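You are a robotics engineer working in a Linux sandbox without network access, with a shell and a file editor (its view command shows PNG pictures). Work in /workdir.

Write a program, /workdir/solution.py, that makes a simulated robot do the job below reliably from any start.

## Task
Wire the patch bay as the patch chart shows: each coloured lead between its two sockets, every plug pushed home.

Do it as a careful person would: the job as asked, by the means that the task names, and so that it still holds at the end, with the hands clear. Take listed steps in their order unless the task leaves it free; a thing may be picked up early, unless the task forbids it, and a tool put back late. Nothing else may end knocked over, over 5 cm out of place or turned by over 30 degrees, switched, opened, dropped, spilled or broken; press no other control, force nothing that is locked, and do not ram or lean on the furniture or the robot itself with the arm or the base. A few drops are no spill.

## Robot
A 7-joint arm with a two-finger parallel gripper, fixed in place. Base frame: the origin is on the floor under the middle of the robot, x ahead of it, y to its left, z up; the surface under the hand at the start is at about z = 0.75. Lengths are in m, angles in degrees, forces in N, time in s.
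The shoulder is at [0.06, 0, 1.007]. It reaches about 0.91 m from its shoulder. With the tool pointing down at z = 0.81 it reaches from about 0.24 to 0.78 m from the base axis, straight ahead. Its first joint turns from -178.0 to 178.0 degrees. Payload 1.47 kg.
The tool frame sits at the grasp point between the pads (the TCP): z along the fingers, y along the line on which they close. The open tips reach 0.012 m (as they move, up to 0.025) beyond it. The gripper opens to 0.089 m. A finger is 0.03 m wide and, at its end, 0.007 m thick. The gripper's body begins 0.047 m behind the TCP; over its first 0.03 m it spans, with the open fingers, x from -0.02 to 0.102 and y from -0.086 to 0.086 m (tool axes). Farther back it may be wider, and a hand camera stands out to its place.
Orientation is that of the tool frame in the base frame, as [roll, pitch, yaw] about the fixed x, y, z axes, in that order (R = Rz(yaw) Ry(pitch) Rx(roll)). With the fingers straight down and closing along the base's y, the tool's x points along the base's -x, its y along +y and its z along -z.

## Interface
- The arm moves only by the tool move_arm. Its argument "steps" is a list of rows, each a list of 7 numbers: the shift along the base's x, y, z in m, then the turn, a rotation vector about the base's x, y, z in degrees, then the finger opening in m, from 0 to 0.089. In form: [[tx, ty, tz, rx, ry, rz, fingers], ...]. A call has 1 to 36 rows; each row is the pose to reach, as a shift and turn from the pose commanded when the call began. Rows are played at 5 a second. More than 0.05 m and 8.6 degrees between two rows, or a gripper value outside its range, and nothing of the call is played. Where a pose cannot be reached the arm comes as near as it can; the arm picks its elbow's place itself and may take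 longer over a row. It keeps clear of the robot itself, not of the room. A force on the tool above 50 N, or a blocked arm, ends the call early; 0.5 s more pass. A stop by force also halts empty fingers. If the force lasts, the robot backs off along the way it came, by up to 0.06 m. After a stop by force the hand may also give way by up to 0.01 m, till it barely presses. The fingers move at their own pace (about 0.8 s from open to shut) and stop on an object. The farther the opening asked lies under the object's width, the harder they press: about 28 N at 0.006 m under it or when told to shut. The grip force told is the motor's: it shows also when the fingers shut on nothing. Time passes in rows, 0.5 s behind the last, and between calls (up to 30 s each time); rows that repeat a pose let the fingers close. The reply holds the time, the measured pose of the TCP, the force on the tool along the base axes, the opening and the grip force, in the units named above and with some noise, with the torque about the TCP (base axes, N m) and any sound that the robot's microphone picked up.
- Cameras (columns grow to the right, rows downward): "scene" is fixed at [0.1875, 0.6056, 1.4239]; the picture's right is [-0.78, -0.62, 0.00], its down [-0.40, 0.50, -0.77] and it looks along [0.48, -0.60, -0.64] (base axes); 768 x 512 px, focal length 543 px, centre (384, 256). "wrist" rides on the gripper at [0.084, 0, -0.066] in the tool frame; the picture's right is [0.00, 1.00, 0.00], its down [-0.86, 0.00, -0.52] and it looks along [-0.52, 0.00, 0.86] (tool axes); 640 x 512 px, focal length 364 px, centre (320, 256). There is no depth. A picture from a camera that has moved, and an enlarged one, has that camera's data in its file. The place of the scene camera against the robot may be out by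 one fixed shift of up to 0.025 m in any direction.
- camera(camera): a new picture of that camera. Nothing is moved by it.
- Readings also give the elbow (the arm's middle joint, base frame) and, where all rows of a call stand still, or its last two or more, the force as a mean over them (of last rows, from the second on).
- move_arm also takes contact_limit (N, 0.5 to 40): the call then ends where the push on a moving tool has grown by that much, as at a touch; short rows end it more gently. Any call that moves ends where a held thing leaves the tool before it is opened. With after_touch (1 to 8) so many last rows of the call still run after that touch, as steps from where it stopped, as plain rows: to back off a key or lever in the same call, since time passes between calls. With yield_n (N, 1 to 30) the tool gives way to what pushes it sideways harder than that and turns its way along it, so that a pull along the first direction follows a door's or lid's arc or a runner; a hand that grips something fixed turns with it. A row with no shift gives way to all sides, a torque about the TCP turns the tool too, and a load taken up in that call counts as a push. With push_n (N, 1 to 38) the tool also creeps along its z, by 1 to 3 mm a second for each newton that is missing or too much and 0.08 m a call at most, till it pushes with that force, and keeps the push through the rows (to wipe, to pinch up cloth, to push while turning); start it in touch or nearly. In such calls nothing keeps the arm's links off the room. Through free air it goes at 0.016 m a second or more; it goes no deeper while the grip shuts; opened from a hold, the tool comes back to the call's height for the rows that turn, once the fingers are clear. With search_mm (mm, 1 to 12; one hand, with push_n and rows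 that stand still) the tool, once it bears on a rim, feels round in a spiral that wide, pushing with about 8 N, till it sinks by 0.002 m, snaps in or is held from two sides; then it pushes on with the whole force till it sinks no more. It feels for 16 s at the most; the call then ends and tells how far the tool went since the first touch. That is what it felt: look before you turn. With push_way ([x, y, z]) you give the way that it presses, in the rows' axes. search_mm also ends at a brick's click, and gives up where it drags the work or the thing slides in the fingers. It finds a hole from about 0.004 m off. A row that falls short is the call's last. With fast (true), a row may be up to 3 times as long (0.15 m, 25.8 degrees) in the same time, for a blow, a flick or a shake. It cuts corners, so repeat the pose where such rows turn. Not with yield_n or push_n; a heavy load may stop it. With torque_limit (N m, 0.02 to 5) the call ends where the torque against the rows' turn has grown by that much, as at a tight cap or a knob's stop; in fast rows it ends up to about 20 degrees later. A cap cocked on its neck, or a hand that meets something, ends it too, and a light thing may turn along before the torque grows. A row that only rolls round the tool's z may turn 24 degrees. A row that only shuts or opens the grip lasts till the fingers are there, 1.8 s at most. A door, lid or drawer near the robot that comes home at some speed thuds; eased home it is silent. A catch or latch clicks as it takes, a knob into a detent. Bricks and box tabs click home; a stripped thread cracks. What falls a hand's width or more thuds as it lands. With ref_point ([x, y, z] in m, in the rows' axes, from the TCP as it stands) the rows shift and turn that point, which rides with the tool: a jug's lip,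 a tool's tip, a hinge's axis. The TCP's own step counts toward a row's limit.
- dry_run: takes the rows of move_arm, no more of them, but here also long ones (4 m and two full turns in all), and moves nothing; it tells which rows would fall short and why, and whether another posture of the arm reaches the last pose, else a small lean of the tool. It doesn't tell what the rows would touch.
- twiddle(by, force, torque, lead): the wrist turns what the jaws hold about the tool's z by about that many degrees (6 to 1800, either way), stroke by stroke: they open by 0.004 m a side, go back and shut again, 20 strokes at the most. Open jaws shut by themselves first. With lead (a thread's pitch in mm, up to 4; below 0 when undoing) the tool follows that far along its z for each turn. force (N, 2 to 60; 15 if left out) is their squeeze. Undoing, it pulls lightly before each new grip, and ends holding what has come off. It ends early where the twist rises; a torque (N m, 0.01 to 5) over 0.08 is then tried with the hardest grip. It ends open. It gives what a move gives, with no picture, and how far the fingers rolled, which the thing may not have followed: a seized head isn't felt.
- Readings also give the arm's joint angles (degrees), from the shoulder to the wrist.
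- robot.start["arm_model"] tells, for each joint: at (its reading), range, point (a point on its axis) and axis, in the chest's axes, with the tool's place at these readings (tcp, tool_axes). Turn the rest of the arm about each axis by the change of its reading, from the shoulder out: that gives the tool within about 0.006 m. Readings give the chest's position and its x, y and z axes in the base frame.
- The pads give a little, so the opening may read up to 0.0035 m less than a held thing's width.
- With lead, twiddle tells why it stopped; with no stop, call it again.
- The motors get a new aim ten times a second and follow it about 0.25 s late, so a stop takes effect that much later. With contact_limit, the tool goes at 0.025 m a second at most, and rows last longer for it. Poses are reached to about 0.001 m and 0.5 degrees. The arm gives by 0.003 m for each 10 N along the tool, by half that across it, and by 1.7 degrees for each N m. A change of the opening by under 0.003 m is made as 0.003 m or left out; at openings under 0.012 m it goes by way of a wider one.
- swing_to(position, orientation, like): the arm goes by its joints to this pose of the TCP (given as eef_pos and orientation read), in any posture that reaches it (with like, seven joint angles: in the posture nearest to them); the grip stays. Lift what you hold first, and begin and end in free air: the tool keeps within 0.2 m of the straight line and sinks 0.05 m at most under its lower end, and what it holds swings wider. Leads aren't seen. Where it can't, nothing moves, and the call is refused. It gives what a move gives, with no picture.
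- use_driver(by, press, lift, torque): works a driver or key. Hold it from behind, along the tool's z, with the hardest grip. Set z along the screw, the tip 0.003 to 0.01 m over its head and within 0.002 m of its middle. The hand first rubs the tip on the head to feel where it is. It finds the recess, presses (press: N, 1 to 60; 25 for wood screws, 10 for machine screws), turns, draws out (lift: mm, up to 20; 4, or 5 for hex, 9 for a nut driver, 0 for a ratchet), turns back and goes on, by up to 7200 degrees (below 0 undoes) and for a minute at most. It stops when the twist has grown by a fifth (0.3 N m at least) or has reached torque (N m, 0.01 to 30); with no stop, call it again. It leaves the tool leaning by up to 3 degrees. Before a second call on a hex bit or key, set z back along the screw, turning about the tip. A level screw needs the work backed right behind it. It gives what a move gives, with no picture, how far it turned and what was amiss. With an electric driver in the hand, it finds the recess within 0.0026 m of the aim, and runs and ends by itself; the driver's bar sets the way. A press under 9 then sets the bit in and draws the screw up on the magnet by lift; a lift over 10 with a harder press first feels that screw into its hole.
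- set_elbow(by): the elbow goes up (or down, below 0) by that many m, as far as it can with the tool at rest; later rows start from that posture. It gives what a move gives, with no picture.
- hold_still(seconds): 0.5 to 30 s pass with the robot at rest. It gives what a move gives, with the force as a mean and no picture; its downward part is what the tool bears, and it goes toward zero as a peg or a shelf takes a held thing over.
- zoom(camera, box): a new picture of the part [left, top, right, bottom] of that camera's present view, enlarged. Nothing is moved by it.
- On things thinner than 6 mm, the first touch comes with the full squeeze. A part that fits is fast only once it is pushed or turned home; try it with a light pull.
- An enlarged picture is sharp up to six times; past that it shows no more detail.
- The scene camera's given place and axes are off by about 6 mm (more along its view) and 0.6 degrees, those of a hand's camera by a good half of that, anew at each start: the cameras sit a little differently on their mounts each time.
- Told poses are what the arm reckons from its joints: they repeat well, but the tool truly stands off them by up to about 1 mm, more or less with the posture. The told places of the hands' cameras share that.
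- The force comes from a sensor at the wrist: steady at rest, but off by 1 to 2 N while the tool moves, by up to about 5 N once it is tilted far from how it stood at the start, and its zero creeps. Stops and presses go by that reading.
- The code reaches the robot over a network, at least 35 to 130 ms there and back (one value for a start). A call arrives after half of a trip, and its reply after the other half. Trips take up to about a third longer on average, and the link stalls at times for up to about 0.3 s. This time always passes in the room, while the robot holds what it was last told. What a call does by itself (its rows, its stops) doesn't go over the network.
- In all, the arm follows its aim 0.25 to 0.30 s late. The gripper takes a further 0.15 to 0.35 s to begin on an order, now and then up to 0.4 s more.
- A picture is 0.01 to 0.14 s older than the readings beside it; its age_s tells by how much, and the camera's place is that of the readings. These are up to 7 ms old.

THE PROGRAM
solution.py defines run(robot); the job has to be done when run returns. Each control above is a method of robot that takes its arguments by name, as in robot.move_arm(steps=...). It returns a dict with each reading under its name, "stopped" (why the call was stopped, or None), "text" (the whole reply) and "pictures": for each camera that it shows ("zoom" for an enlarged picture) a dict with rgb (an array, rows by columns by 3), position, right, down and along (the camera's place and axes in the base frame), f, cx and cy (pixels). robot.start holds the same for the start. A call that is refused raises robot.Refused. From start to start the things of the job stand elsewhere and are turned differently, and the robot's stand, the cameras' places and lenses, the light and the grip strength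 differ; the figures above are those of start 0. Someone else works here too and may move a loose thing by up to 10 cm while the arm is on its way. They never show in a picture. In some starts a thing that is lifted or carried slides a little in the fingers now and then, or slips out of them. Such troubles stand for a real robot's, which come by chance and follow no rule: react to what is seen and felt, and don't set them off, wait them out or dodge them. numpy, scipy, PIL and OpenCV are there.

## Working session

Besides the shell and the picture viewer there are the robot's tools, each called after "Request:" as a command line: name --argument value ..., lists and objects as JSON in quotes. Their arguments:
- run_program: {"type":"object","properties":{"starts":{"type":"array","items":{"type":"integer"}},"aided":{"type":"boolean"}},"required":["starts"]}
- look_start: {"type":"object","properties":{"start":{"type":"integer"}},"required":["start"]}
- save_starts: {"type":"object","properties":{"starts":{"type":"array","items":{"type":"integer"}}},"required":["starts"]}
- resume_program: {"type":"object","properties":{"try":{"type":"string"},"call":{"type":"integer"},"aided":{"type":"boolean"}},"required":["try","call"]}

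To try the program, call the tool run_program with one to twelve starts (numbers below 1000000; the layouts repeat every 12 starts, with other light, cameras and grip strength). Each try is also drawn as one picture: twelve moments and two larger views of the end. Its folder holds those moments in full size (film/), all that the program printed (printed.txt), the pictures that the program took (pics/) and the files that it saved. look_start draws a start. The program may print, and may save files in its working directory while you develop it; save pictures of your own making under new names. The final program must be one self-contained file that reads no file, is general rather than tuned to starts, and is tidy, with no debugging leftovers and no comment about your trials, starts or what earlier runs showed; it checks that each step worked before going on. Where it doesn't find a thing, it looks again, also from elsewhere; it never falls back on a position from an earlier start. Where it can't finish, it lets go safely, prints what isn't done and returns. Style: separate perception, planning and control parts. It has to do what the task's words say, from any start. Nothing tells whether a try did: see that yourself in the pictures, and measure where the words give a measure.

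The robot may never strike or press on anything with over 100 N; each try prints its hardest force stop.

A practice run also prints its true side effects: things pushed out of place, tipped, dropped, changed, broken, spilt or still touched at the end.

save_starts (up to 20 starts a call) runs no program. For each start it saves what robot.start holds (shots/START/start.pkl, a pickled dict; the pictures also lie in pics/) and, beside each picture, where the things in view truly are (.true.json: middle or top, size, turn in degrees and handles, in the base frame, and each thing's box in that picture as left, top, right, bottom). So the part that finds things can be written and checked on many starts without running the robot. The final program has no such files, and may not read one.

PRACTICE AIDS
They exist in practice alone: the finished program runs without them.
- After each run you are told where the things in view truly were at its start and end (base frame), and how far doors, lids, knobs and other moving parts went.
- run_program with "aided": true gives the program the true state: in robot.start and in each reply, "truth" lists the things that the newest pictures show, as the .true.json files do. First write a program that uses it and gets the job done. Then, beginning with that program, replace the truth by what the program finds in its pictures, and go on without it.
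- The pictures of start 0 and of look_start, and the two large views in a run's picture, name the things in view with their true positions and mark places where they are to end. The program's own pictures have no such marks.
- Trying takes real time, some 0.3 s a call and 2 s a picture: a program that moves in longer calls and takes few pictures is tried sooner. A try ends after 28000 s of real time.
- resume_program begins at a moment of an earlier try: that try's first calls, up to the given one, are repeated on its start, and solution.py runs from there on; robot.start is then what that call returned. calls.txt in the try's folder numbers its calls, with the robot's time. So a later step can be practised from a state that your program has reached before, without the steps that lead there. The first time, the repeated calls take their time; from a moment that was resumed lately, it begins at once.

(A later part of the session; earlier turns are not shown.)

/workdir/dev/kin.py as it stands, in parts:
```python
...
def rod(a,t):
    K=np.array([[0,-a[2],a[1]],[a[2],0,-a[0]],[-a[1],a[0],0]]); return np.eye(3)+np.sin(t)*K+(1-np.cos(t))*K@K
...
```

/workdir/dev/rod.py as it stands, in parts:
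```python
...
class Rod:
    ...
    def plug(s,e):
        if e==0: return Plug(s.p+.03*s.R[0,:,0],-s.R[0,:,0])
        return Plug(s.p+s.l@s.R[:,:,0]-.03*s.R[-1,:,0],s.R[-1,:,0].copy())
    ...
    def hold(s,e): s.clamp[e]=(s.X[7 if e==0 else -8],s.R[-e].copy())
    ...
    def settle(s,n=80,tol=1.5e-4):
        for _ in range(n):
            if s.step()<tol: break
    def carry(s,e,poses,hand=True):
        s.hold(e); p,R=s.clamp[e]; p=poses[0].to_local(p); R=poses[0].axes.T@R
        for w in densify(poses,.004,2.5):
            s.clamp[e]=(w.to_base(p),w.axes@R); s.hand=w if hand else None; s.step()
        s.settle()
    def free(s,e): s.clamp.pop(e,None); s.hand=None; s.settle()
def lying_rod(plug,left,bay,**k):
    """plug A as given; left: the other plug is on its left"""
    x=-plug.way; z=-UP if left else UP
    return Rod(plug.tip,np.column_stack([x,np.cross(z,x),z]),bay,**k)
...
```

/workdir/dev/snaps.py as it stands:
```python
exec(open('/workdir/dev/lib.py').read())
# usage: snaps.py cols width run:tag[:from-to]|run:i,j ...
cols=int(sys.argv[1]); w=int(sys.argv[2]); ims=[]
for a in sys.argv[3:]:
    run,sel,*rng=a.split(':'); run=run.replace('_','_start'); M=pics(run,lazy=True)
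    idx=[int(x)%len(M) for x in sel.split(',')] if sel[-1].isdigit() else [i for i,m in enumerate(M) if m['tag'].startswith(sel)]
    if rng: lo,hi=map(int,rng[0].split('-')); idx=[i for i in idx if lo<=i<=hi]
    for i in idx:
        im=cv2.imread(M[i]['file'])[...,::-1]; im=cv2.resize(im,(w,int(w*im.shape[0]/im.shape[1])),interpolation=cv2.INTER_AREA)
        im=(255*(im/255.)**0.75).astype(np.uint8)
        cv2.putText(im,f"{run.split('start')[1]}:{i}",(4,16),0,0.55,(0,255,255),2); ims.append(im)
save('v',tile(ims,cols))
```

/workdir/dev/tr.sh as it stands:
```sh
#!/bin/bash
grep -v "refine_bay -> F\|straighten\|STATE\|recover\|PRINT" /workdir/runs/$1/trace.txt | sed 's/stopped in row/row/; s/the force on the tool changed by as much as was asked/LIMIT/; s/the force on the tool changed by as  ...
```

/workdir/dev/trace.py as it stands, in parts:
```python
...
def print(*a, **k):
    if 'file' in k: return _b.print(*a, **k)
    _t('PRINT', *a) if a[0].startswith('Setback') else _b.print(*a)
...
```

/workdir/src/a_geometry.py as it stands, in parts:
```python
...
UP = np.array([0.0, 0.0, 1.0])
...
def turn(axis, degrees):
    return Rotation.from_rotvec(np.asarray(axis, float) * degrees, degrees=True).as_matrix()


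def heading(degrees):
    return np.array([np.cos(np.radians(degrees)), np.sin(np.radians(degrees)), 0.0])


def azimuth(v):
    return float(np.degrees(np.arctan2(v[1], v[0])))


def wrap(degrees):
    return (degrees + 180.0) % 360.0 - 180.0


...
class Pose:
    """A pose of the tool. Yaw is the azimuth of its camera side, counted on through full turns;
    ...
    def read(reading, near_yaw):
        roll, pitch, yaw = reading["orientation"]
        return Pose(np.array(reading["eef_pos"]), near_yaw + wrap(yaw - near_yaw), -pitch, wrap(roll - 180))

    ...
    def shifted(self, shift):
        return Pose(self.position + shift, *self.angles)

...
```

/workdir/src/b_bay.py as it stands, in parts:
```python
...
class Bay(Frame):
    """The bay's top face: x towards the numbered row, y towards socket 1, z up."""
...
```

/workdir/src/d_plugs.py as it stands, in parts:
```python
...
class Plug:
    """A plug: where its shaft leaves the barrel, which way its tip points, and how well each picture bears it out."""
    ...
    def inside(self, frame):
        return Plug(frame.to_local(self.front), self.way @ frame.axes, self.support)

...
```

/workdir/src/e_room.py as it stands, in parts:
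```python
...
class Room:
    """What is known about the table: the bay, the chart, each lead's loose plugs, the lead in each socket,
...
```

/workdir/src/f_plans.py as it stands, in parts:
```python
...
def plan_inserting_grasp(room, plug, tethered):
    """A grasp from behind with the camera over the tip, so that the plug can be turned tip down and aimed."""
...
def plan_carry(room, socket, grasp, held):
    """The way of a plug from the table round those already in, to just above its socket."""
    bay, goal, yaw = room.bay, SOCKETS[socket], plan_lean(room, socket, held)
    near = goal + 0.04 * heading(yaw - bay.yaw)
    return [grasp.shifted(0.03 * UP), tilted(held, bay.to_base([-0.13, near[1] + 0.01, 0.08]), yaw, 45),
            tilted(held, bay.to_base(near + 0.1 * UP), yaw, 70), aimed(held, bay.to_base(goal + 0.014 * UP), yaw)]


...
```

Request:
run_program --starts '[48,50,57,59]' --aided true

```text
start 48: the program ran to its end; ended at 733 s after 302 calls; force stops 0; side effects: none; picture: runs/024_start48/film.png
truly, at the start (base frame, m): green patch lead middle [0.607, 0.322, 0.753]; green plug middle [0.488, 0.347, 0.757], turned -91.0 degrees; green plug middle [0.487, 0.301, 0.757], turned -91.0 degrees; white patch lead middle [0.589, 0.223, 0.753]; white plug middle [0.468, 0.245, 0.757], turned -89.0 degrees; white plug middle [0.469, 0.199, 0.757], turned -89.0 degrees; red patch lead middle [0.81, 0.153, 0.753]; red plug middle [0.695, 0.193, 0.757], turned -98.0 degrees; red plug middle [0.688, 0.148, 0.757], turned -98.0 degrees; blue patch lead middle [0.669, -0.28, 0.753]; blue plug middle [0.549, -0.256, 0.757], turned -90.0 degrees; blue plug middle [0.549, -0.302, 0.757], turned -90.0 degrees; yellow patch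 lead middle [0.711, -0.361, 0.754]; yellow plug middle [0.592, -0.334, 0.757], turned -92.0 degrees; yellow plug middle [0.591, -0.38, 0.757], turned -92.0 degrees; purple patch lead middle [0.589, -0.38, 0.753]
truly, at the end (base frame, m): green patch lead middle [0.607, 0.322, 0.753]; green plug middle [0.488, 0.347, 0.757], turned -91.0 degrees; green plug middle [0.487, 0.301, 0.757], turned -91.0 degrees; white patch lead middle [0.598, -0.135, 0.908]; white plug middle [0.65, -0.112, 0.813], turned 177.0 degrees; white plug middle [0.589, -0.068, 0.813], turned -172.0 degrees; red patch lead middle [0.81, 0.153, 0.753]; red plug middle [0.695, 0.193, 0.757], turned -98.0 degrees; red plug middle [0.688, 0.148, 0.757], turned -98.0 degrees; blue patch lead middle [0.586, -0.181, 0.88]; blue plug middle [0.646, -0.147, 0.813], turned 174.0 degrees; blue plug middle [0.585, -0.104, 0.813], turned -137.0 degrees; yellow patch lead middle [0.571, -0.434, 0.753]; yellow plug middle [0.561, -0.302, 0.757], turned -165.0 degrees; yellow plug middle [0.46, -0.367, 0.757], turned -132.0 degrees; purple patch lead middle [0.596, -0.15, 0.92]
cut short
5 home 2 setbacks

start 50: the program ran to its end; ended at 747 s after 317 calls; force stops 0; side effects: none; picture: runs/024_start50/film.png
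truly, at the start (base frame, m): green patch lead middle [0.526, 0.388, 0.753]; green plug middle [0.427, 0.419, 0.757], turned -119.0 degrees; green plug middle [0.405, 0.379, 0.757], turned -119.0 degrees; white patch lead middle [0.782, 0.339, 0.753]; white plug middle [0.67, 0.387, 0.757], turned -104.0 degrees; white plug middle [0.659, 0.343, 0.757], turned -104.0 degrees; red patch lead middle [0.592, 0.354, 0.753]; red plug middle [0.478, 0.308, 0.757], turned -57.0 degrees; red plug middle [0.503, 0.27, 0.757], turned -57.0 degrees; blue patch lead middle [0.691, -0.164, 0.753]; blue plug middle [0.571, -0.142, 0.757], turned -90.0 degrees; blue plug middle [0.572, -0.188, 0.757], turned -90.0 degrees; yellow patch lead middle [0.654, -0.278, 0.753]; yellow plug middle [0.535, -0.252, 0.757], turned -91.0 degrees; yellow plug middle [0.534, -0.298, 0.757], turned -91.0 degrees; purple patch lead middle [0.754, -0.283, 0.756]
truly, at the end (base frame, m): green patch lead middle [0.526, 0.388, 0.753]; green plug middle [0.427, 0.419, 0.757], turned -119.0 degrees; green plug middle [0.405, 0.379, 0.757], turned -119.0 degrees; white patch lead middle [0.557, -0.044, 0.883]; white plug middle [0.604, 0.007, 0.813], turned -161.0 degrees; white plug middle [0.532, 0.028, 0.813], turned -152.0 degrees; red patch lead middle [0.592, 0.353, 0.753]; red plug middle [0.478, 0.308, 0.757], turned -57.0 degrees; red plug middle [0.503, 0.269, 0.757], turned -57.0 degrees; blue patch lead middle [0.571, -0.079, 0.891]; blue plug middle [0.611, -0.028, 0.813], turned -167.0 degrees; blue plug middle [0.539, -0.007, 0.813], turned -116.0 degrees; yellow patch lead middle [0.655, -0.278, 0.753]; purple patch lead middle [0.498, -0.008, 0.836]; purple plug middle [0.596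, 0.042, 0.813], turned -169.0 degrees; purple plug middle [0.362, 0.054, 0.758], turned -118.0 degrees
cut short
5 home 1 setbacks

start 57: the program ran to its end; ended at 736 s after 298 calls; force stops 0; side effects: none; picture: runs/024_start57/film.png
truly, at the start (base frame, m): green patch lead middle [0.7, 0.326, 0.753]; green plug middle [0.58, 0.303, 0.757], turned -68.0 degrees; green plug middle [0.598, 0.26, 0.757], turned -68.0 degrees; white patch lead middle [0.648, 0.157, 0.753]; white plug middle [0.536, 0.207, 0.757], turned -103.0 degrees; white plug middle [0.526, 0.162, 0.757], turned -103.0 degrees; red patch lead middle [0.541, -0.031, 0.753]; red plug middle [0.452, 0.052, 0.757], turned -122.0 degrees; red plug middle [0.427, 0.014, 0.757], turned -122.0 degrees; blue patch lead middle [0.523, -0.304, 0.754]; blue plug middle [0.452, -0.245, 0.757], turned -67.0 degrees; blue plug middle [0.47, -0.287, 0.757], turned -67.0 degrees; yellow patch lead middle [0.553, -0.436, 0.753]; yellow plug middle [0.441, -0.387, 0.757], turned -103.0 degrees; yellow plug middle [0.431, -0.432, 0.757], turned -103.0 degrees; purple patch lead middle [0.604, -0.516, 0.753]
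truly, at the end (base frame, m): green patch lead middle [0.7, 0.326, 0.753]; green plug middle [0.58, 0.303, 0.757], turned -68.0 degrees; green plug middle [0.598, 0.26, 0.757], turned -68.0 degrees; white patch lead middle [0.648, 0.157, 0.753]; white plug middle [0.536, 0.207, 0.757], turned -103.0 degrees; white plug middle [0.526, 0.162, 0.757], turned -103.0 degrees; blue patch lead middle [0.436, -0.209, 0.755]; blue plug middle [0.518, -0.155, 0.757], turned -173.0 degrees; blue plug middle [0.411, -0.125, 0.757], turned -124.0 degrees; yellow patch lead middle [0.553, -0.436, 0.753]; yellow plug middle [0.441, -0.387, 0.757], turned -103.0 degrees; yellow plug middle [0.431, -0.432, 0.757], turned -103.0 degrees; purple patch lead middle [0.604, -0.516, 0.753]; purple plug middle [0.483, -0.507, 0.757], turned -83.0 degrees; purple plug middle [0.488, -0.553, 0.757], turned -83.0 degrees; patch bay middle [0.617, -0.162, 0.777], turned -92.0 degrees
cut short
0 home 3 setbacks

start 59: the program ran to its end; ended at 774 s after 320 calls; force stops 0; side effects: none; picture: runs/024_start59/film.png
truly, at the start (base frame, m): green patch lead middle [0.571, 0.238, 0.753]; green plug middle [0.475, 0.314, 0.757], turned -117.0 degrees; green plug middle [0.454, 0.273, 0.757], turned -117.0 degrees; white patch lead middle [0.734, 0.271, 0.753]; white plug middle [0.629, 0.333, 0.757], turned -110.0 degrees; white plug middle [0.614, 0.29, 0.757], turned -110.0 degrees; red patch lead middle [0.599, 0.084, 0.753]; red plug middle [0.488, 0.136, 0.757], turned -104.0 degrees; red plug middle [0.477, 0.091, 0.757], turned -104.0 degrees; blue patch lead middle [0.822, -0.175, 0.753]; blue plug middle [0.708, -0.217, 0.757], turned -59.0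 degrees; blue plug middle [0.732, -0.257, 0.757], turned -59.0 degrees; yellow patch lead middle [0.671, -0.219, 0.753]; yellow plug middle [0.549, -0.224, 0.757], turned -77.0 degrees; yellow plug middle [0.559, -0.269, 0.757], turned -77.0 degrees; purple patch lead middle [0.604, -0.346, 0.753]
truly, at the end (base frame, m): green patch lead middle [0.571, 0.239, 0.753]; green plug middle [0.475, 0.314, 0.757], turned -117.0 degrees; green plug middle [0.454, 0.274, 0.757], turned -116.0 degrees; white patch lead middle [0.645, -0.082, 0.893]; white plug middle [0.684, -0.045, 0.813], turned 176.0 degrees; white plug middle [0.62, -0.006, 0.813], turned -129.0 degrees; red patch lead middle [0.478, 0.474, 0.763]; blue patch lead middle [0.637, -0.116, 0.892]; blue plug middle [0.682, -0.081, 0.813], turned 162.0 degrees; blue plug middle [0.618, -0.042, 0.813], turned -89.0 degrees; yellow patch lead middle [0.671, -0.219, 0.753]; yellow plug middle [0.549, -0.224, 0.757], turned -77.0 degrees; yellow plug middle [0.559, -0.269, 0.757], turned -77.0 degrees; purple patch lead middle [0.653, -0.074, 0.927]; purple plug middle [0.686, -0.009, 0.813], turned 179.0 degrees; purple plug middle [0.615, -0.114, 0.813], turned -96.0 degrees
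cut short
6 home 0 setbacks
```

```bash
cd /workdir; cat dev/t.sh; for s in 48 50 57 59; do echo "== $s"; dev/t.sh 024_start$s 0 999 170; echo; done; python3 dev/snaps.py 4 470 024_59:snap 024_57:snap
```

```text
#!/bin/bash
/workdir/dev/tr.sh $1 ${2:-14} ${3:-999} ${4:-100} | grep -v "held . \[\|${5:-find ->}" | sed 's/ \[\[.*//' | awk '{printf "%s | ", $0} END {print ""}' | sed "s/note_standing/ST/g; s/note_unplugged/UNPL/g; s/P(//g; s/ \[[01]\.[0-9]*\])//g; s/standing_height ->/sh/g; s/'//g; s/ \]/]/g"
== 48
#14 move_lead blue [0.541 -0.301 0.756] az179 dr0 | #19 insert blue 6 [0.471 -0.053 0.756] az82 dr-0 | #25 ST 6 blue 0.012 | #26 HEIGHT 6 0.2 0.813 | #31 put_down | #33 insert blue 13 [0.429 -0.057 0.756] az123 dr0 | #39 ST 13 blue 0.012 | #40 HEIGHT 13 -0.1 0.813 | #42 move_lead white [0.461 0.245 0.765] az-177 dr-13 | #47 insert white 5 [0.462 0.008 0.757] az92 dr5 | #53 ST 5 white 0.012 | #54 HEIGHT 5 0.2 0.813 | #56 insert white 12 [0.443 -0.047 0.758] az135 dr-0 | #62 ST 12 white 0.011 | #63 HEIGHT 12 -0.1 0.813 | #65 move_lead purple [0.459 -0.374 0.756] az-171 dr-0 | #70 insert purple 4 [0.466 0.044 0.756] az93 dr1 | #76 ST 4 purple 0.011 | #77 HEIGHT 4 0.5 | #79 insert purple 15 [0.440 -0.016 0.756] az140 dr-0 | #82 SETBACK the plug has been moved [insert, pick_up] | #83 find_bay | #89 SETBACK the plug is not where it was [pick_up] | #90 END 5 home 2 setbacks 733.3 | 

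== 50
#14 move_lead blue [0.565 -0.186 0.756] az-179 dr0 | #19 insert blue 6 [0.430 0.006 0.756] az99 dr-0 | #25 ST 6 blue 0.012 | #26 HEIGHT 6 -0.0 0.813 | #31 put_down | #33 insert blue 13 [0.378 -0.013 0.756] az143 dr0 | #39 ST 13 blue 0.012 | #40 HEIGHT 13 0.6 0.813 | #42 move_lead white [0.662 0.391 0.759] az164 dr15 | #47 insert white 5 [0.387 0.059 0.76] az107 dr14 | #53 ST 5 white 0.011 | #54 HEIGHT 5 0.1 0.813 | #56 insert white 12 [0.383 -0.001 0.765] az153 dr24 | #62 ST 12 white 0.011 | #63 HEIGHT 12 0.1 0.813 | #65 move_lead purple [0.633 -0.326 0.757] az-151 dr-0 | #70 insert purple 4 [0.380 0.093 0.756] az115 dr-0 | #76 ST 4 purple 0.012 | #77 HEIGHT 4 0.2 0.813 | #79 insert purple 15 [0.377 0.030 0.757] az160 dr-0 | #82 SETBACK the plug has been moved [insert, pick_up] | #83 find_bay | #88 put_down | #93 put_down | #94 END 5 home 1 setbacks 746.6 | 

== 57
#14 move_lead red [0.420 0.018 0.766] az147 dr-14 | #17 draw_out [0.536 -0.054 0.760] | #18 find_bay | #20 move_lead blue [0.461 -0.288 0.757] az-156 dr0 | #23 draw_out [0.538 -0.255 0.762] | #24 find_bay | #26 move_lead blue [0.376 -0.139 0.756] az105 dr0 | #31 move_lead blue [0.398 -0.263 0.757] az16 dr0 | #36 move_lead blue [0.436 -0.130 0.756] az134 dr0 | #39 draw_out [0.539 -0.236 0.754] | #40 find_bay | #42 move_lead blue [0.359 -0.216 0.757] az43 dr-0 | #47 move_lead blue [0.404 -0.117 0.756] az140 dr0 | #50 draw_out [0.533 -0.224 0.756] | #50 SETBACK a pose is out of reach [move_lead, move_lead, draw_out, move, play] | #51 put_down | #51 find_bay | #53 move_lead blue [0.403 -0.118 0.756] az143 dr0 | #56 draw_out [0.535 -0.221 0.756] | #56 SETBACK a pose is out of reach [move_lead, move_lead, draw_out, move, play] | #57 put_down | #57 find_bay | #59 move_lead blue [0.403 -0.118 0.756] az142 dr1 |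 #62 draw_out [0.537 -0.219 0.756] | #62 SETBACK a pose is out of reach [move_lead, move_lead, draw_out, move, play] | #63 put_down | #63 END 0 home 3 setbacks 736.4 | 

== 59
#14 move_lead red [0.470 0.091 0.756] az166 dr-0 | #17 draw_out [0.582 0.063 0.768] | #18 find_bay | #20 move_lead blue [0.726 -0.261 0.756] az-149 dr0 | #25 insert blue 6 [0.511 0.023 0.756] az85 dr0 | #31 ST 6 blue 0.011 | #32 HEIGHT 6 1.0 0.813 | #34 insert blue 13 [0.501 -0.021 0.756] az115 dr1 | #40 ST 13 blue 0.011 | #41 HEIGHT 13 0.4 0.813 | #43 move_lead white [0.608 0.291 0.759] az160 dr15 | #48 insert white 5 [0.496 0.027 0.759] az89 dr14 | #54 ST 5 white 0.012 | #55 HEIGHT 5 0.7 0.813 | #57 insert white 12 [0.486 0.011 0.761] az126 dr17 | #63 ST 12 white 0.011 | #64 HEIGHT 12 0.4 0.813 | #66 move_lead purple [0.475 -0.345 0.756] az-171 dr-0 | #71 insert purple 4 [0.490 0.093 0.756] az103 dr-0 | #77 ST 4 purple 0.011 | #78 HEIGHT 4 0.9 | #80 insert purple 15 [0.468 0.020 0.756] az147 dr0 | #86 ST 15 purple 0.011 | #87 HEIGHT 15 0.8 | #88 END 6 home 0 setbacks 774.3 | 
```

View /workdir/tmp/v.png

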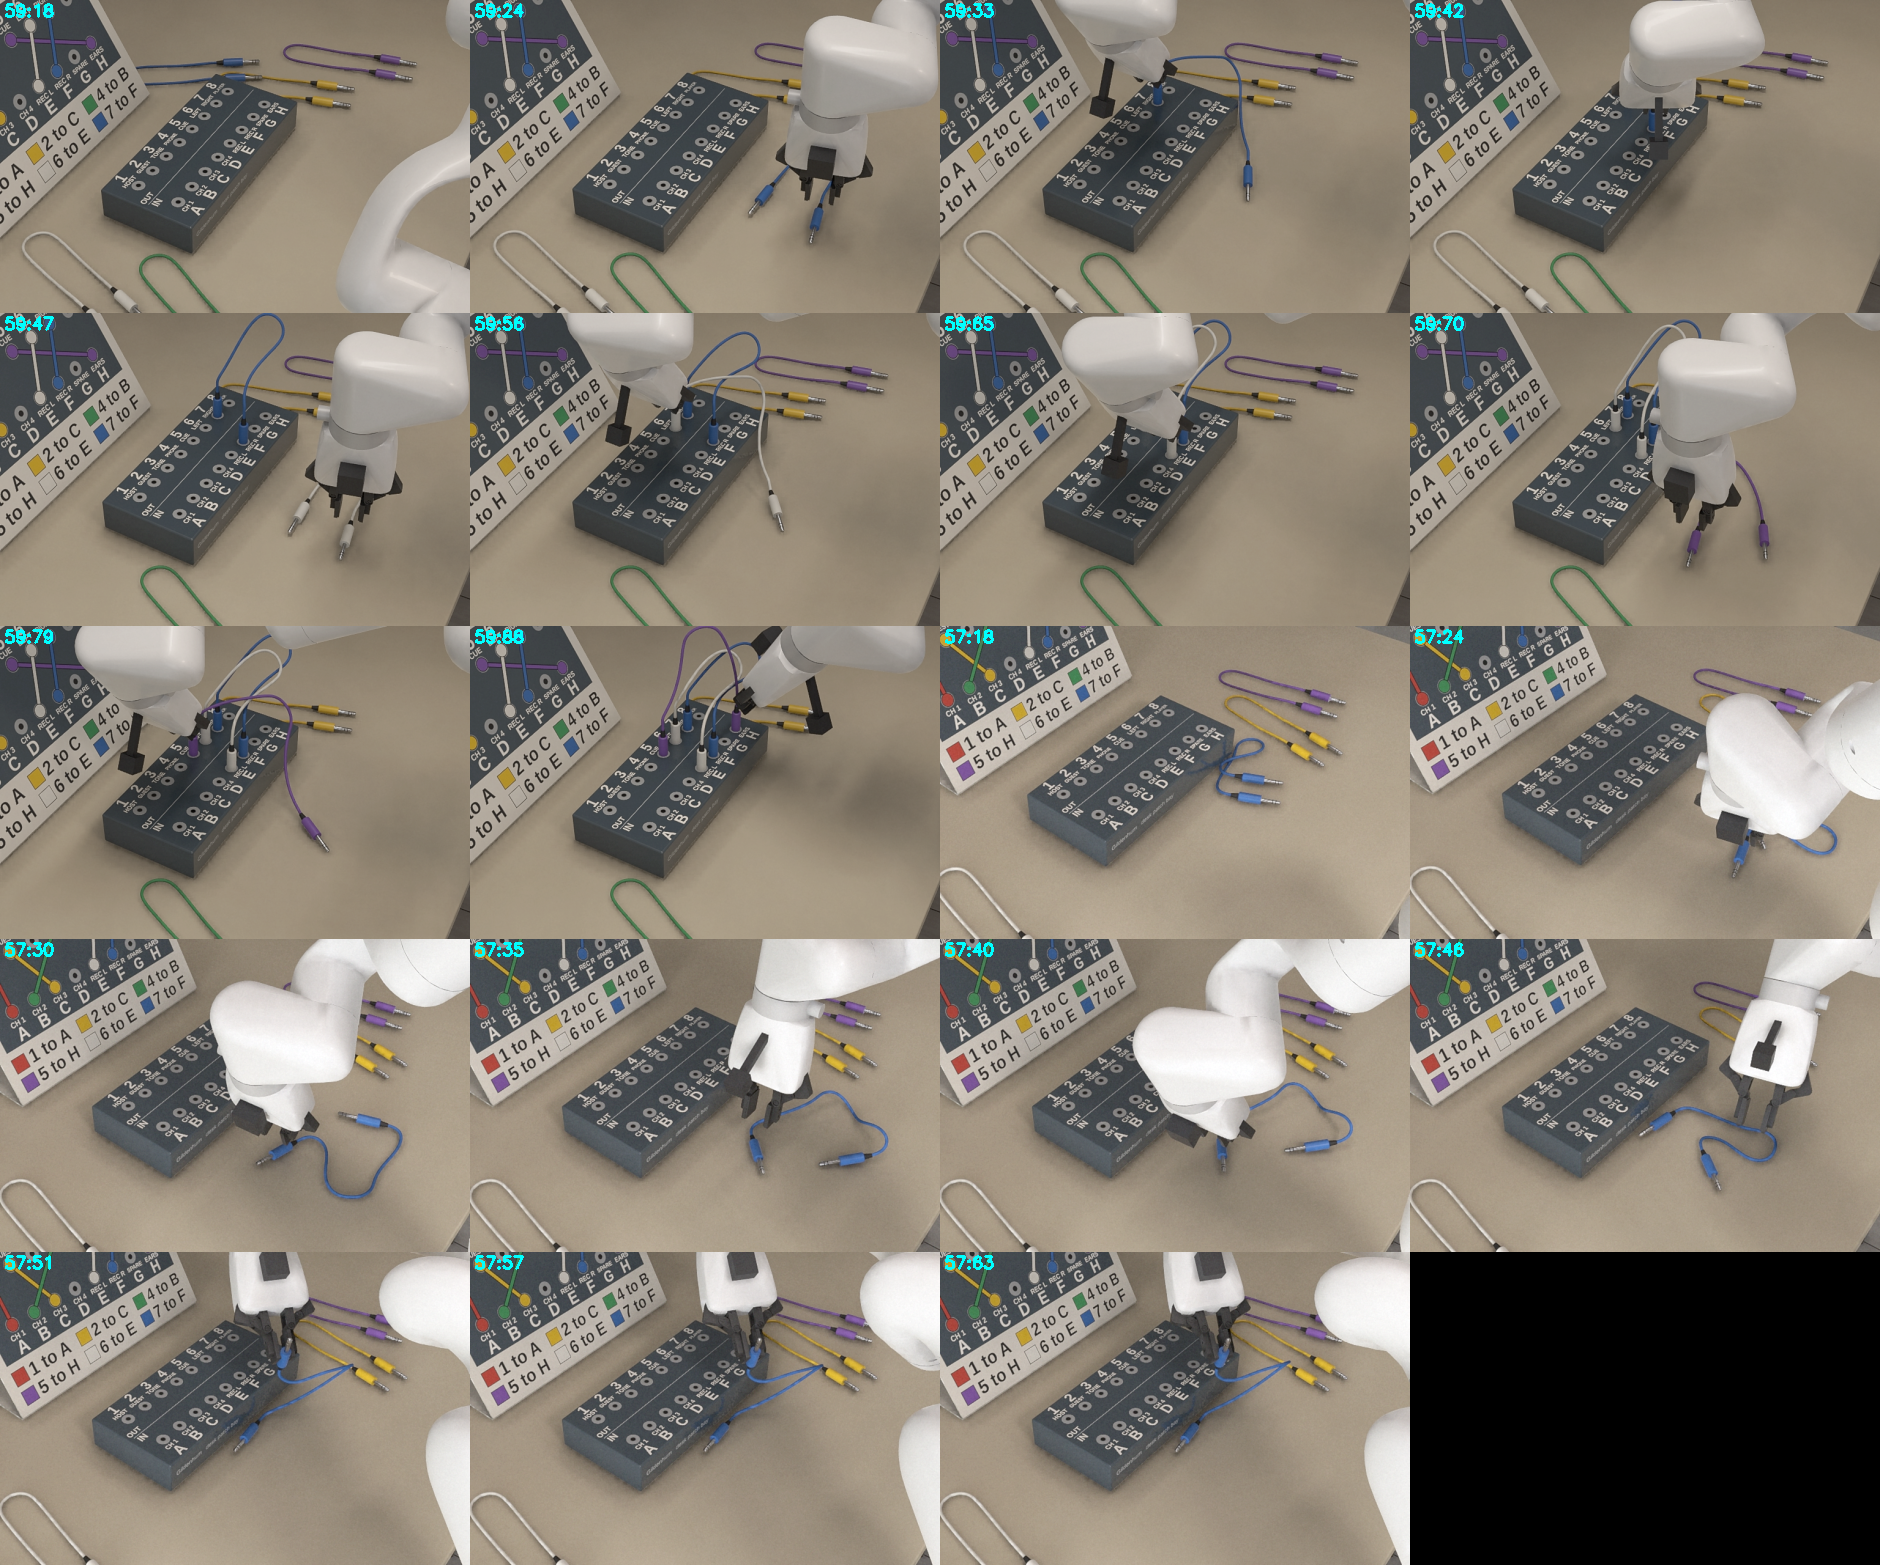

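```bash
cd /workdir && grep -h "find ->" runs/024_start48/trace.txt runs/024_start50/trace.txt runs/024_start59/trace.txt | cut -c1-130; grep -h -m1 refine runs/024_start{48,50,59}/trace.txt; python3 dev/snaps.py 4 470 024_48:27,78,80,81,82,83,87,90 024_50:27,78,81,82,83,89,94
```

```text
#14    find -> [P([ 0.5412 -0.2554  0.7561] az179 dr0 [1.05]) P([ 0.5412 -0.3016  0.756 ] az179 dr0 [1.04])]
#19    find -> [P([ 0.4716 -0.0537  0.7561] az82 dr-0 [1.05]) P([ 0.3861 -0.0388  0.7561] az93 dr0 [1.])]
#28    find -> [P([ 0.4744 -0.0961  0.7579] az116 dr3 [1.04])]
#33    find -> [P([ 0.4294 -0.0578  0.7561] az123 dr0 [1.04])]
#42    find -> [P([0.4613 0.2458 0.765 ] az-177 dr-13 [1.06]) P([0.4615 0.2006 0.7644] az-179 dr-11 [1.05])]
#47    find -> [P([0.4629 0.0088 0.7571] az92 dr5 [1.03]) P([ 0.3843 -0.0165  0.7562] az103 dr-0 [0.95])]
#56    find -> [P([ 0.4432 -0.0476  0.7581] az135 dr-0 [1.05])]
#65    find -> [P([ 0.4663 -0.4203  0.7561] az-171 dr0 [1.08]) P([ 0.4592 -0.3749  0.7562] az-171 dr-0 [1.04])]
#70    find -> [P([0.466  0.0448 0.7564] az93 dr1 [1.04]) P([0.3709 0.0084 0.756 ] az107 dr-0 [1.03])]
#79    find -> [P([ 0.4402 -0.0168  0.7561] az140 dr-0 [1.08])]
#87    find -> [P([ 0.497  -0.2285  0.7573] az-119 dr1 [0.7])]
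#14    find -> [P([ 0.5645 -0.1401  0.7561] az180 dr-0 [1.03]) P([ 0.565  -0.1864  0.756 ] az-179 dr0 [0.93])]
#19    find -> [P([0.4307 0.0062 0.7561] az99 dr-0 [0.97]) P([ 0.3311 -0.0095  0.7561] az115 dr-0 [0.93])]
#28    find -> [P([ 0.4307 -0.0336  0.7578] az136 dr4 [1.03])]
#33    find -> [P([ 0.3783 -0.0133  0.7561] az143 dr0 [0.98])]
#42    find -> [P([0.6624 0.3911 0.7599] az164 dr15 [0.99]) P([0.6513 0.3469 0.7587] az166 dr13 [0.95])]
#47    find -> [P([0.3878 0.0594 0.76  ] az107 dr14 [0.98]) P([0.3189 0.0111 0.7658] az121 dr-13 [0.95])]
#56    find -> [P([ 0.3839 -0.0012  0.7653] az153 dr24 [0.94])]
#65    find -> [P([ 0.6574 -0.3674  0.7563] az-149 dr0 [1.04]) P([ 0.6331 -0.3268  0.7579] az-151 dr-0 [0.99])]
#70    find -> [P([0.3131 0.0297 0.7568] az124 dr-0 [1.]) P([0.3804 0.0937 0.7563] az115 dr-0 [0.97])]
#79    find -> [P([0.3775 0.0303 0.7579] az160 dr-0 [1.03])]
#85    find -> [P([0.3866 0.0452 0.7641] az146 dr-14 [1.03])]
#90    find -> [P([0.3594 0.0564 0.7581] az152 dr-0 [0.98])]
#14    find -> [P([0.4709 0.0918 0.7564] az166 dr-0 [1.02]) P([0.4822 0.1364 0.7566] az166 dr-0 [1.01])]
#20    find -> [P([ 0.7027 -0.2229  0.756 ] az-148 dr0 [0.92]) P([ 0.7264 -0.2617  0.756 ] az-149 dr0 [0.9])]
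#25    find -> [P([0.5114 0.0235 0.7561] az85 dr0 [0.95]) P([0.4203 0.0347 0.7562] az101 dr-0 [0.91])]
#34    find -> [P([ 0.5011 -0.0217  0.756 ] az115 dr1 [1.])]
#43    find -> [P([0.6232 0.3345 0.7592] az159 dr12 [1.02]) P([0.608  0.2918 0.7598] az160 dr15 [0.97])]
#48    find -> [P([0.4963 0.0275 0.7594] az89 dr14 [1.01]) P([0.4172 0.0416 0.7586] az100 dr11 [0.94])]
#57    find -> [P([0.4862 0.0115 0.7611] az126 dr17 [0.98])]
#66    find -> [P([ 0.4834 -0.3912  0.7561] az-171 dr-0 [1.01]) P([ 0.4756 -0.3459  0.7562] az-171 dr-0 [0.98])]
#71    find -> [P([0.4907 0.0936 0.756 ] az103 dr-0 [0.98]) P([0.4058 0.0339 0.756 ] az115 dr0 [0.94])]
#80    find -> [P([0.4688 0.0207 0.7561] az147 dr0 [1.])]
#0    refine_bay -> F([ 0.6255 -0.0542  0.799 ] -6.4)
#0    refine_bay -> F([0.5565 0.0574 0.8005] 11.6)
#0    refine_bay -> F([0.6569 0.0075 0.7985] -2.7)
```

View /workdir/tmp/v.png

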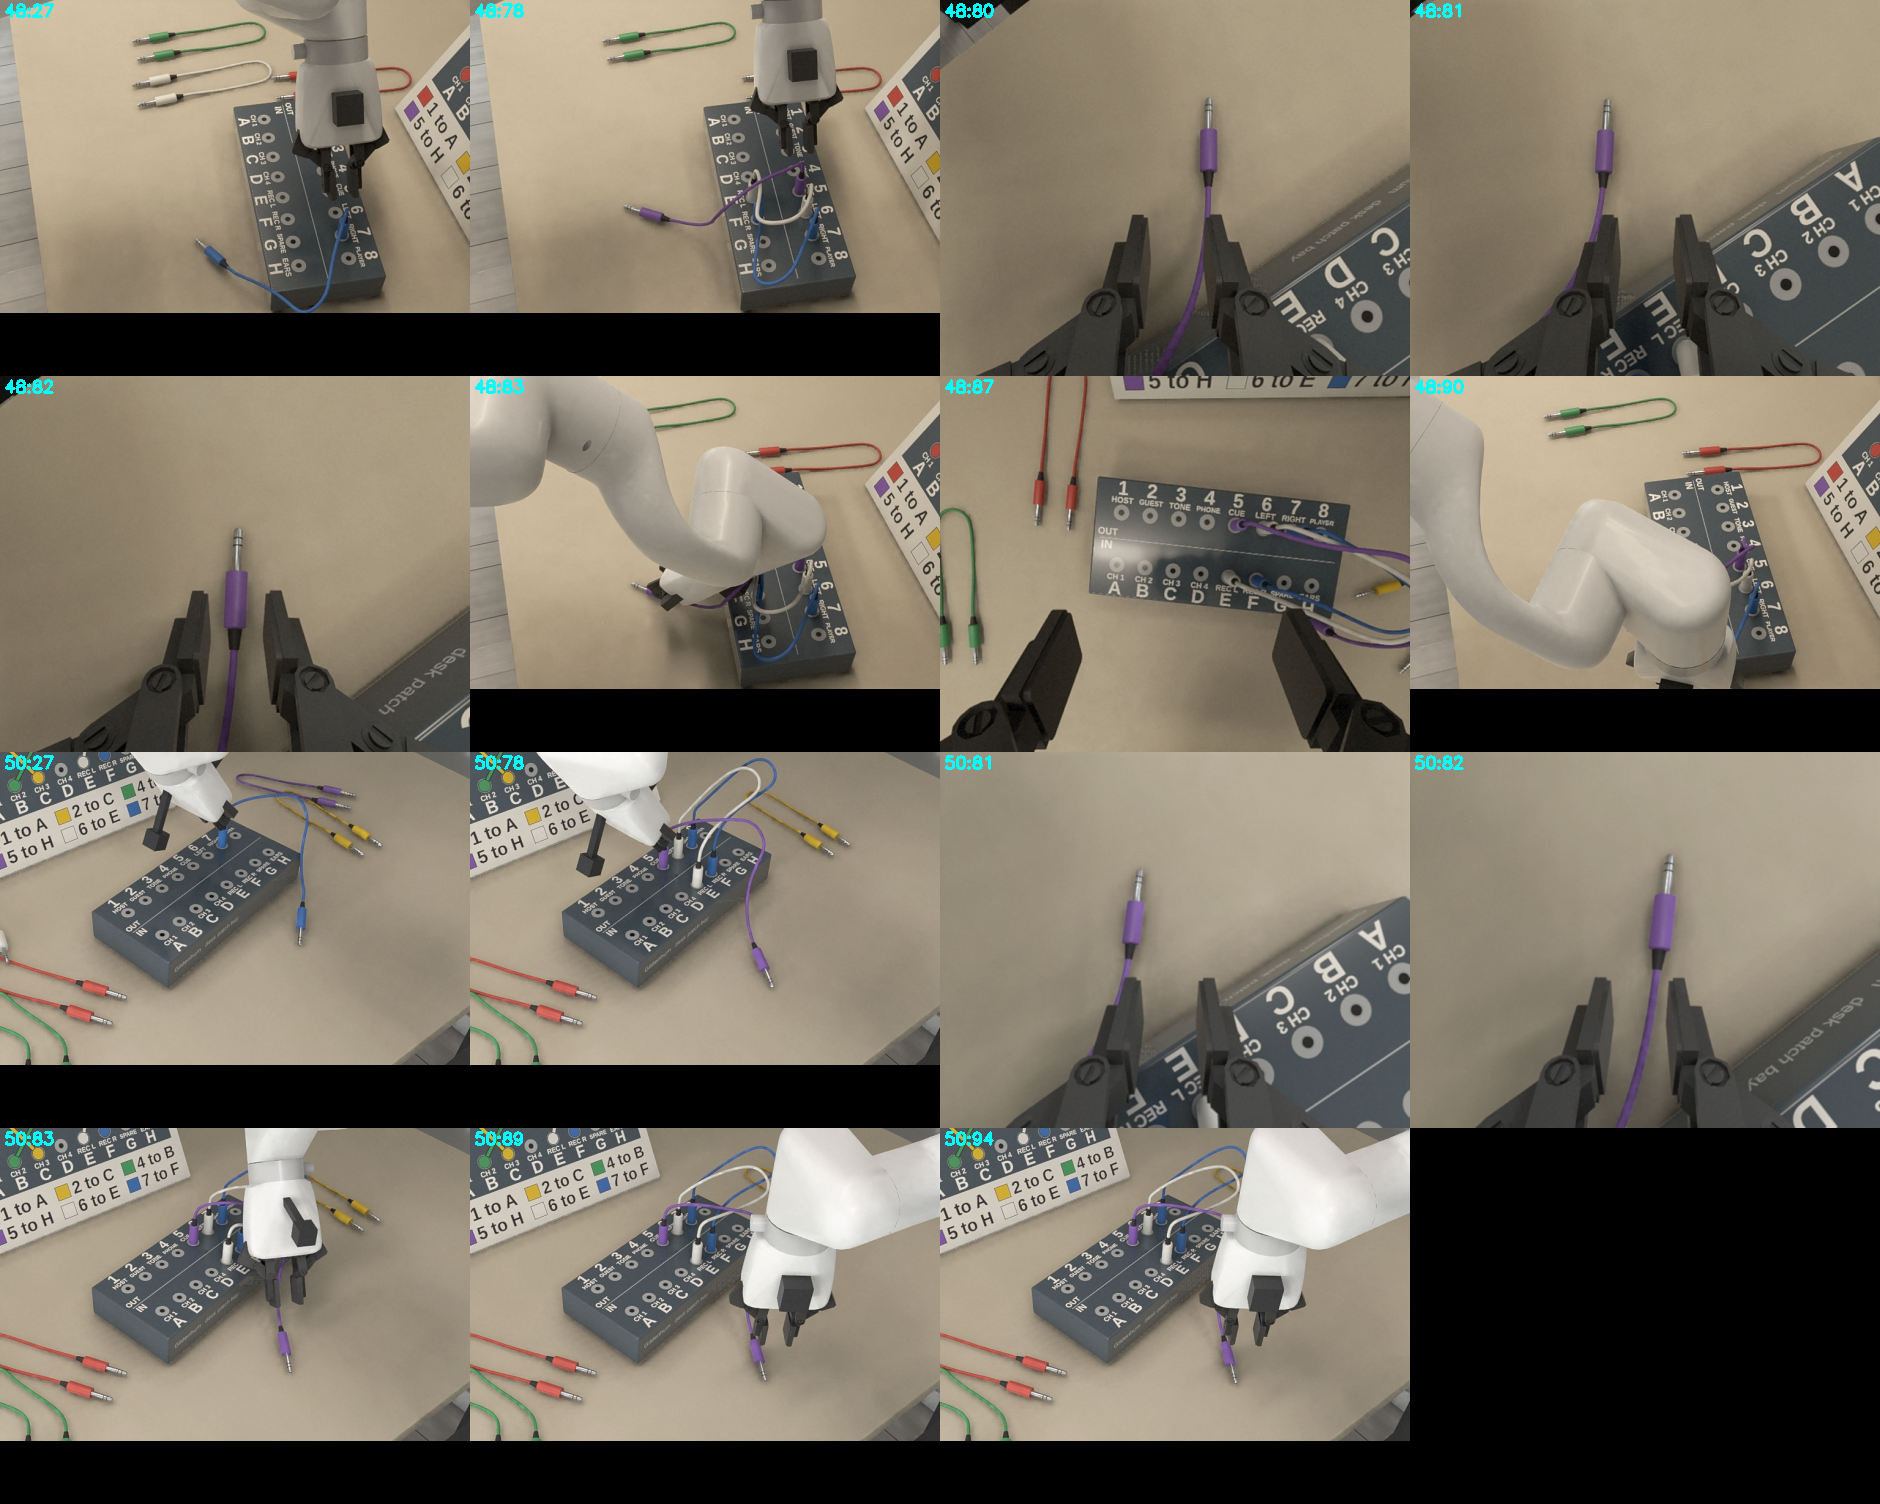

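```bash
cd /workdir && cat > tmp/r5.py <<'E'
exec(open('/workdir/dev/rod.py').read())
from multiprocessing import Pool
def P(x,y,az): return Plug(np.array([x,y,.757]),heading(az))
CASES=[(Bay(np.array([.6235,-.0542,.805]),turn(UP,-6.8)),P(.4716,-.0537,82),P(.3861,-.0388,93),P(.4744,-.0961,116)),
(Bay(np.array([.5565,.0574,.805]),turn(UP,11.6)),P(.4307,.0062,99),P(.3311,-.0095,115),P(.4307,-.0336,136)),
(Bay(np.array([.655,.0075,.805]),turn(UP,-2.7)),P(.5114,.0235,85),P(.4203,.0347,101),P(.5011,-.0217,115))]
def start(bay,A,B,**k):
    r=lying_rod(A,True,bay,**k); r.hold(0); b=r.plug(1); r.carry(1,[Pose(b.front,azimuth(b.way)),Pose(B.front,azimuth(B.way))],False); r.free(1); return r
def first(bay,A,B,**k):
    room=Room(bay); r=start(bay,A,B,**k); g=plan_inserting_grasp(room,A,False); way=plan_carry(room,6,g,A.inside(g))
    r.carry(0,[g,*way,way[-1].shifted(-.044*UP)]); r.hand=None; r.settle(); return r
def cost(k):
    e=[]
    for bay,A,B,T in CASES[::2]:
        b=first(bay,A,B,**k).plug(1); e.append([*(b.front-T.front)[:2]*1000,wrap(azimuth(b.way)-azimuth(T.way))])
    return np.sqrt(np.mean(np.square(e))),{a:round(float(b),3) for a,b in k.items()},np.round(e).ravel()
if __name__=='__main__':
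    rng=np.random.default_rng(0)
    with Pool(2) as p: res=p.map(cost,[dict(W=np.exp(rng.uniform(-2,.5)),mu=rng.uniform(.2,1),Lg=rng.uniform(.072,.084),rf=rng.uniform(.65,1),jf=rng.uniform(0,3)) for _ in range(60)])
    for r in sorted(res,key=lambda r:r[0])[:10]: print(*r)
E
time python3 tmp/r5.py
```

```text
25.59835103063515 {'W': 0.145, 'mu': 0.299, 'Lg': 0.08, 'rf': 0.877, 'jf': 1.846} [-39.  31.  18. -21.  21.  16.]
33.322396953407385 {'W': 0.205, 'mu': 0.516, 'Lg': 0.083, 'rf': 0.846, 'jf': 1.735} [-55.  29.  23. -37.  22.  21.]
34.124309078667714 {'W': 0.565, 'mu': 0.205, 'Lg': 0.081, 'rf': 0.992, 'jf': 1.77} [-55.  31.  25. -37.  22.  24.]
34.13001136258017 {'W': 0.293, 'mu': 0.416, 'Lg': 0.082, 'rf': 0.958, 'jf': 1.532} [-54.  30.  24. -38.  24.  23.]
38.23167919325222 {'W': 0.139, 'mu': 0.492, 'Lg': 0.073, 'rf': 0.878, 'jf': 0.822} [-49.  50.  19. -36.  42.  20.]
39.73918074335357 {'W': 0.352, 'mu': 0.46, 'Lg': 0.084, 'rf': 0.923, 'jf': 1.457} [-62.  36.  24. -47.  31.  23.]
40.61955800632029 {'W': 0.36, 'mu': 0.259, 'Lg': 0.078, 'rf': 0.8, 'jf': 1.271} [-65.  34.  25. -50.  29.  24.]
41.16936597503555 {'W': 0.301, 'mu': 0.35, 'Lg': 0.08, 'rf': 0.718, 'jf': 1.733} [-68.  33.  24. -51.  28.  22.]
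41.8027271957134 {'W': 0.294, 'mu': 0.589, 'Lg': 0.083, 'rf': 0.977, 'jf': 1.073} [-65.  38.  26. -50.  33.  25.]
42.12939165147313 {'W': 0.197, 'mu': 0.56, 'Lg': 0.082, 'rf': 0.731, 'jf': 0.156} [-69.  32.  25. -53.  29.  24.]
real	1m19.407s
user	2m27.982s
sys	0m0.168s
```

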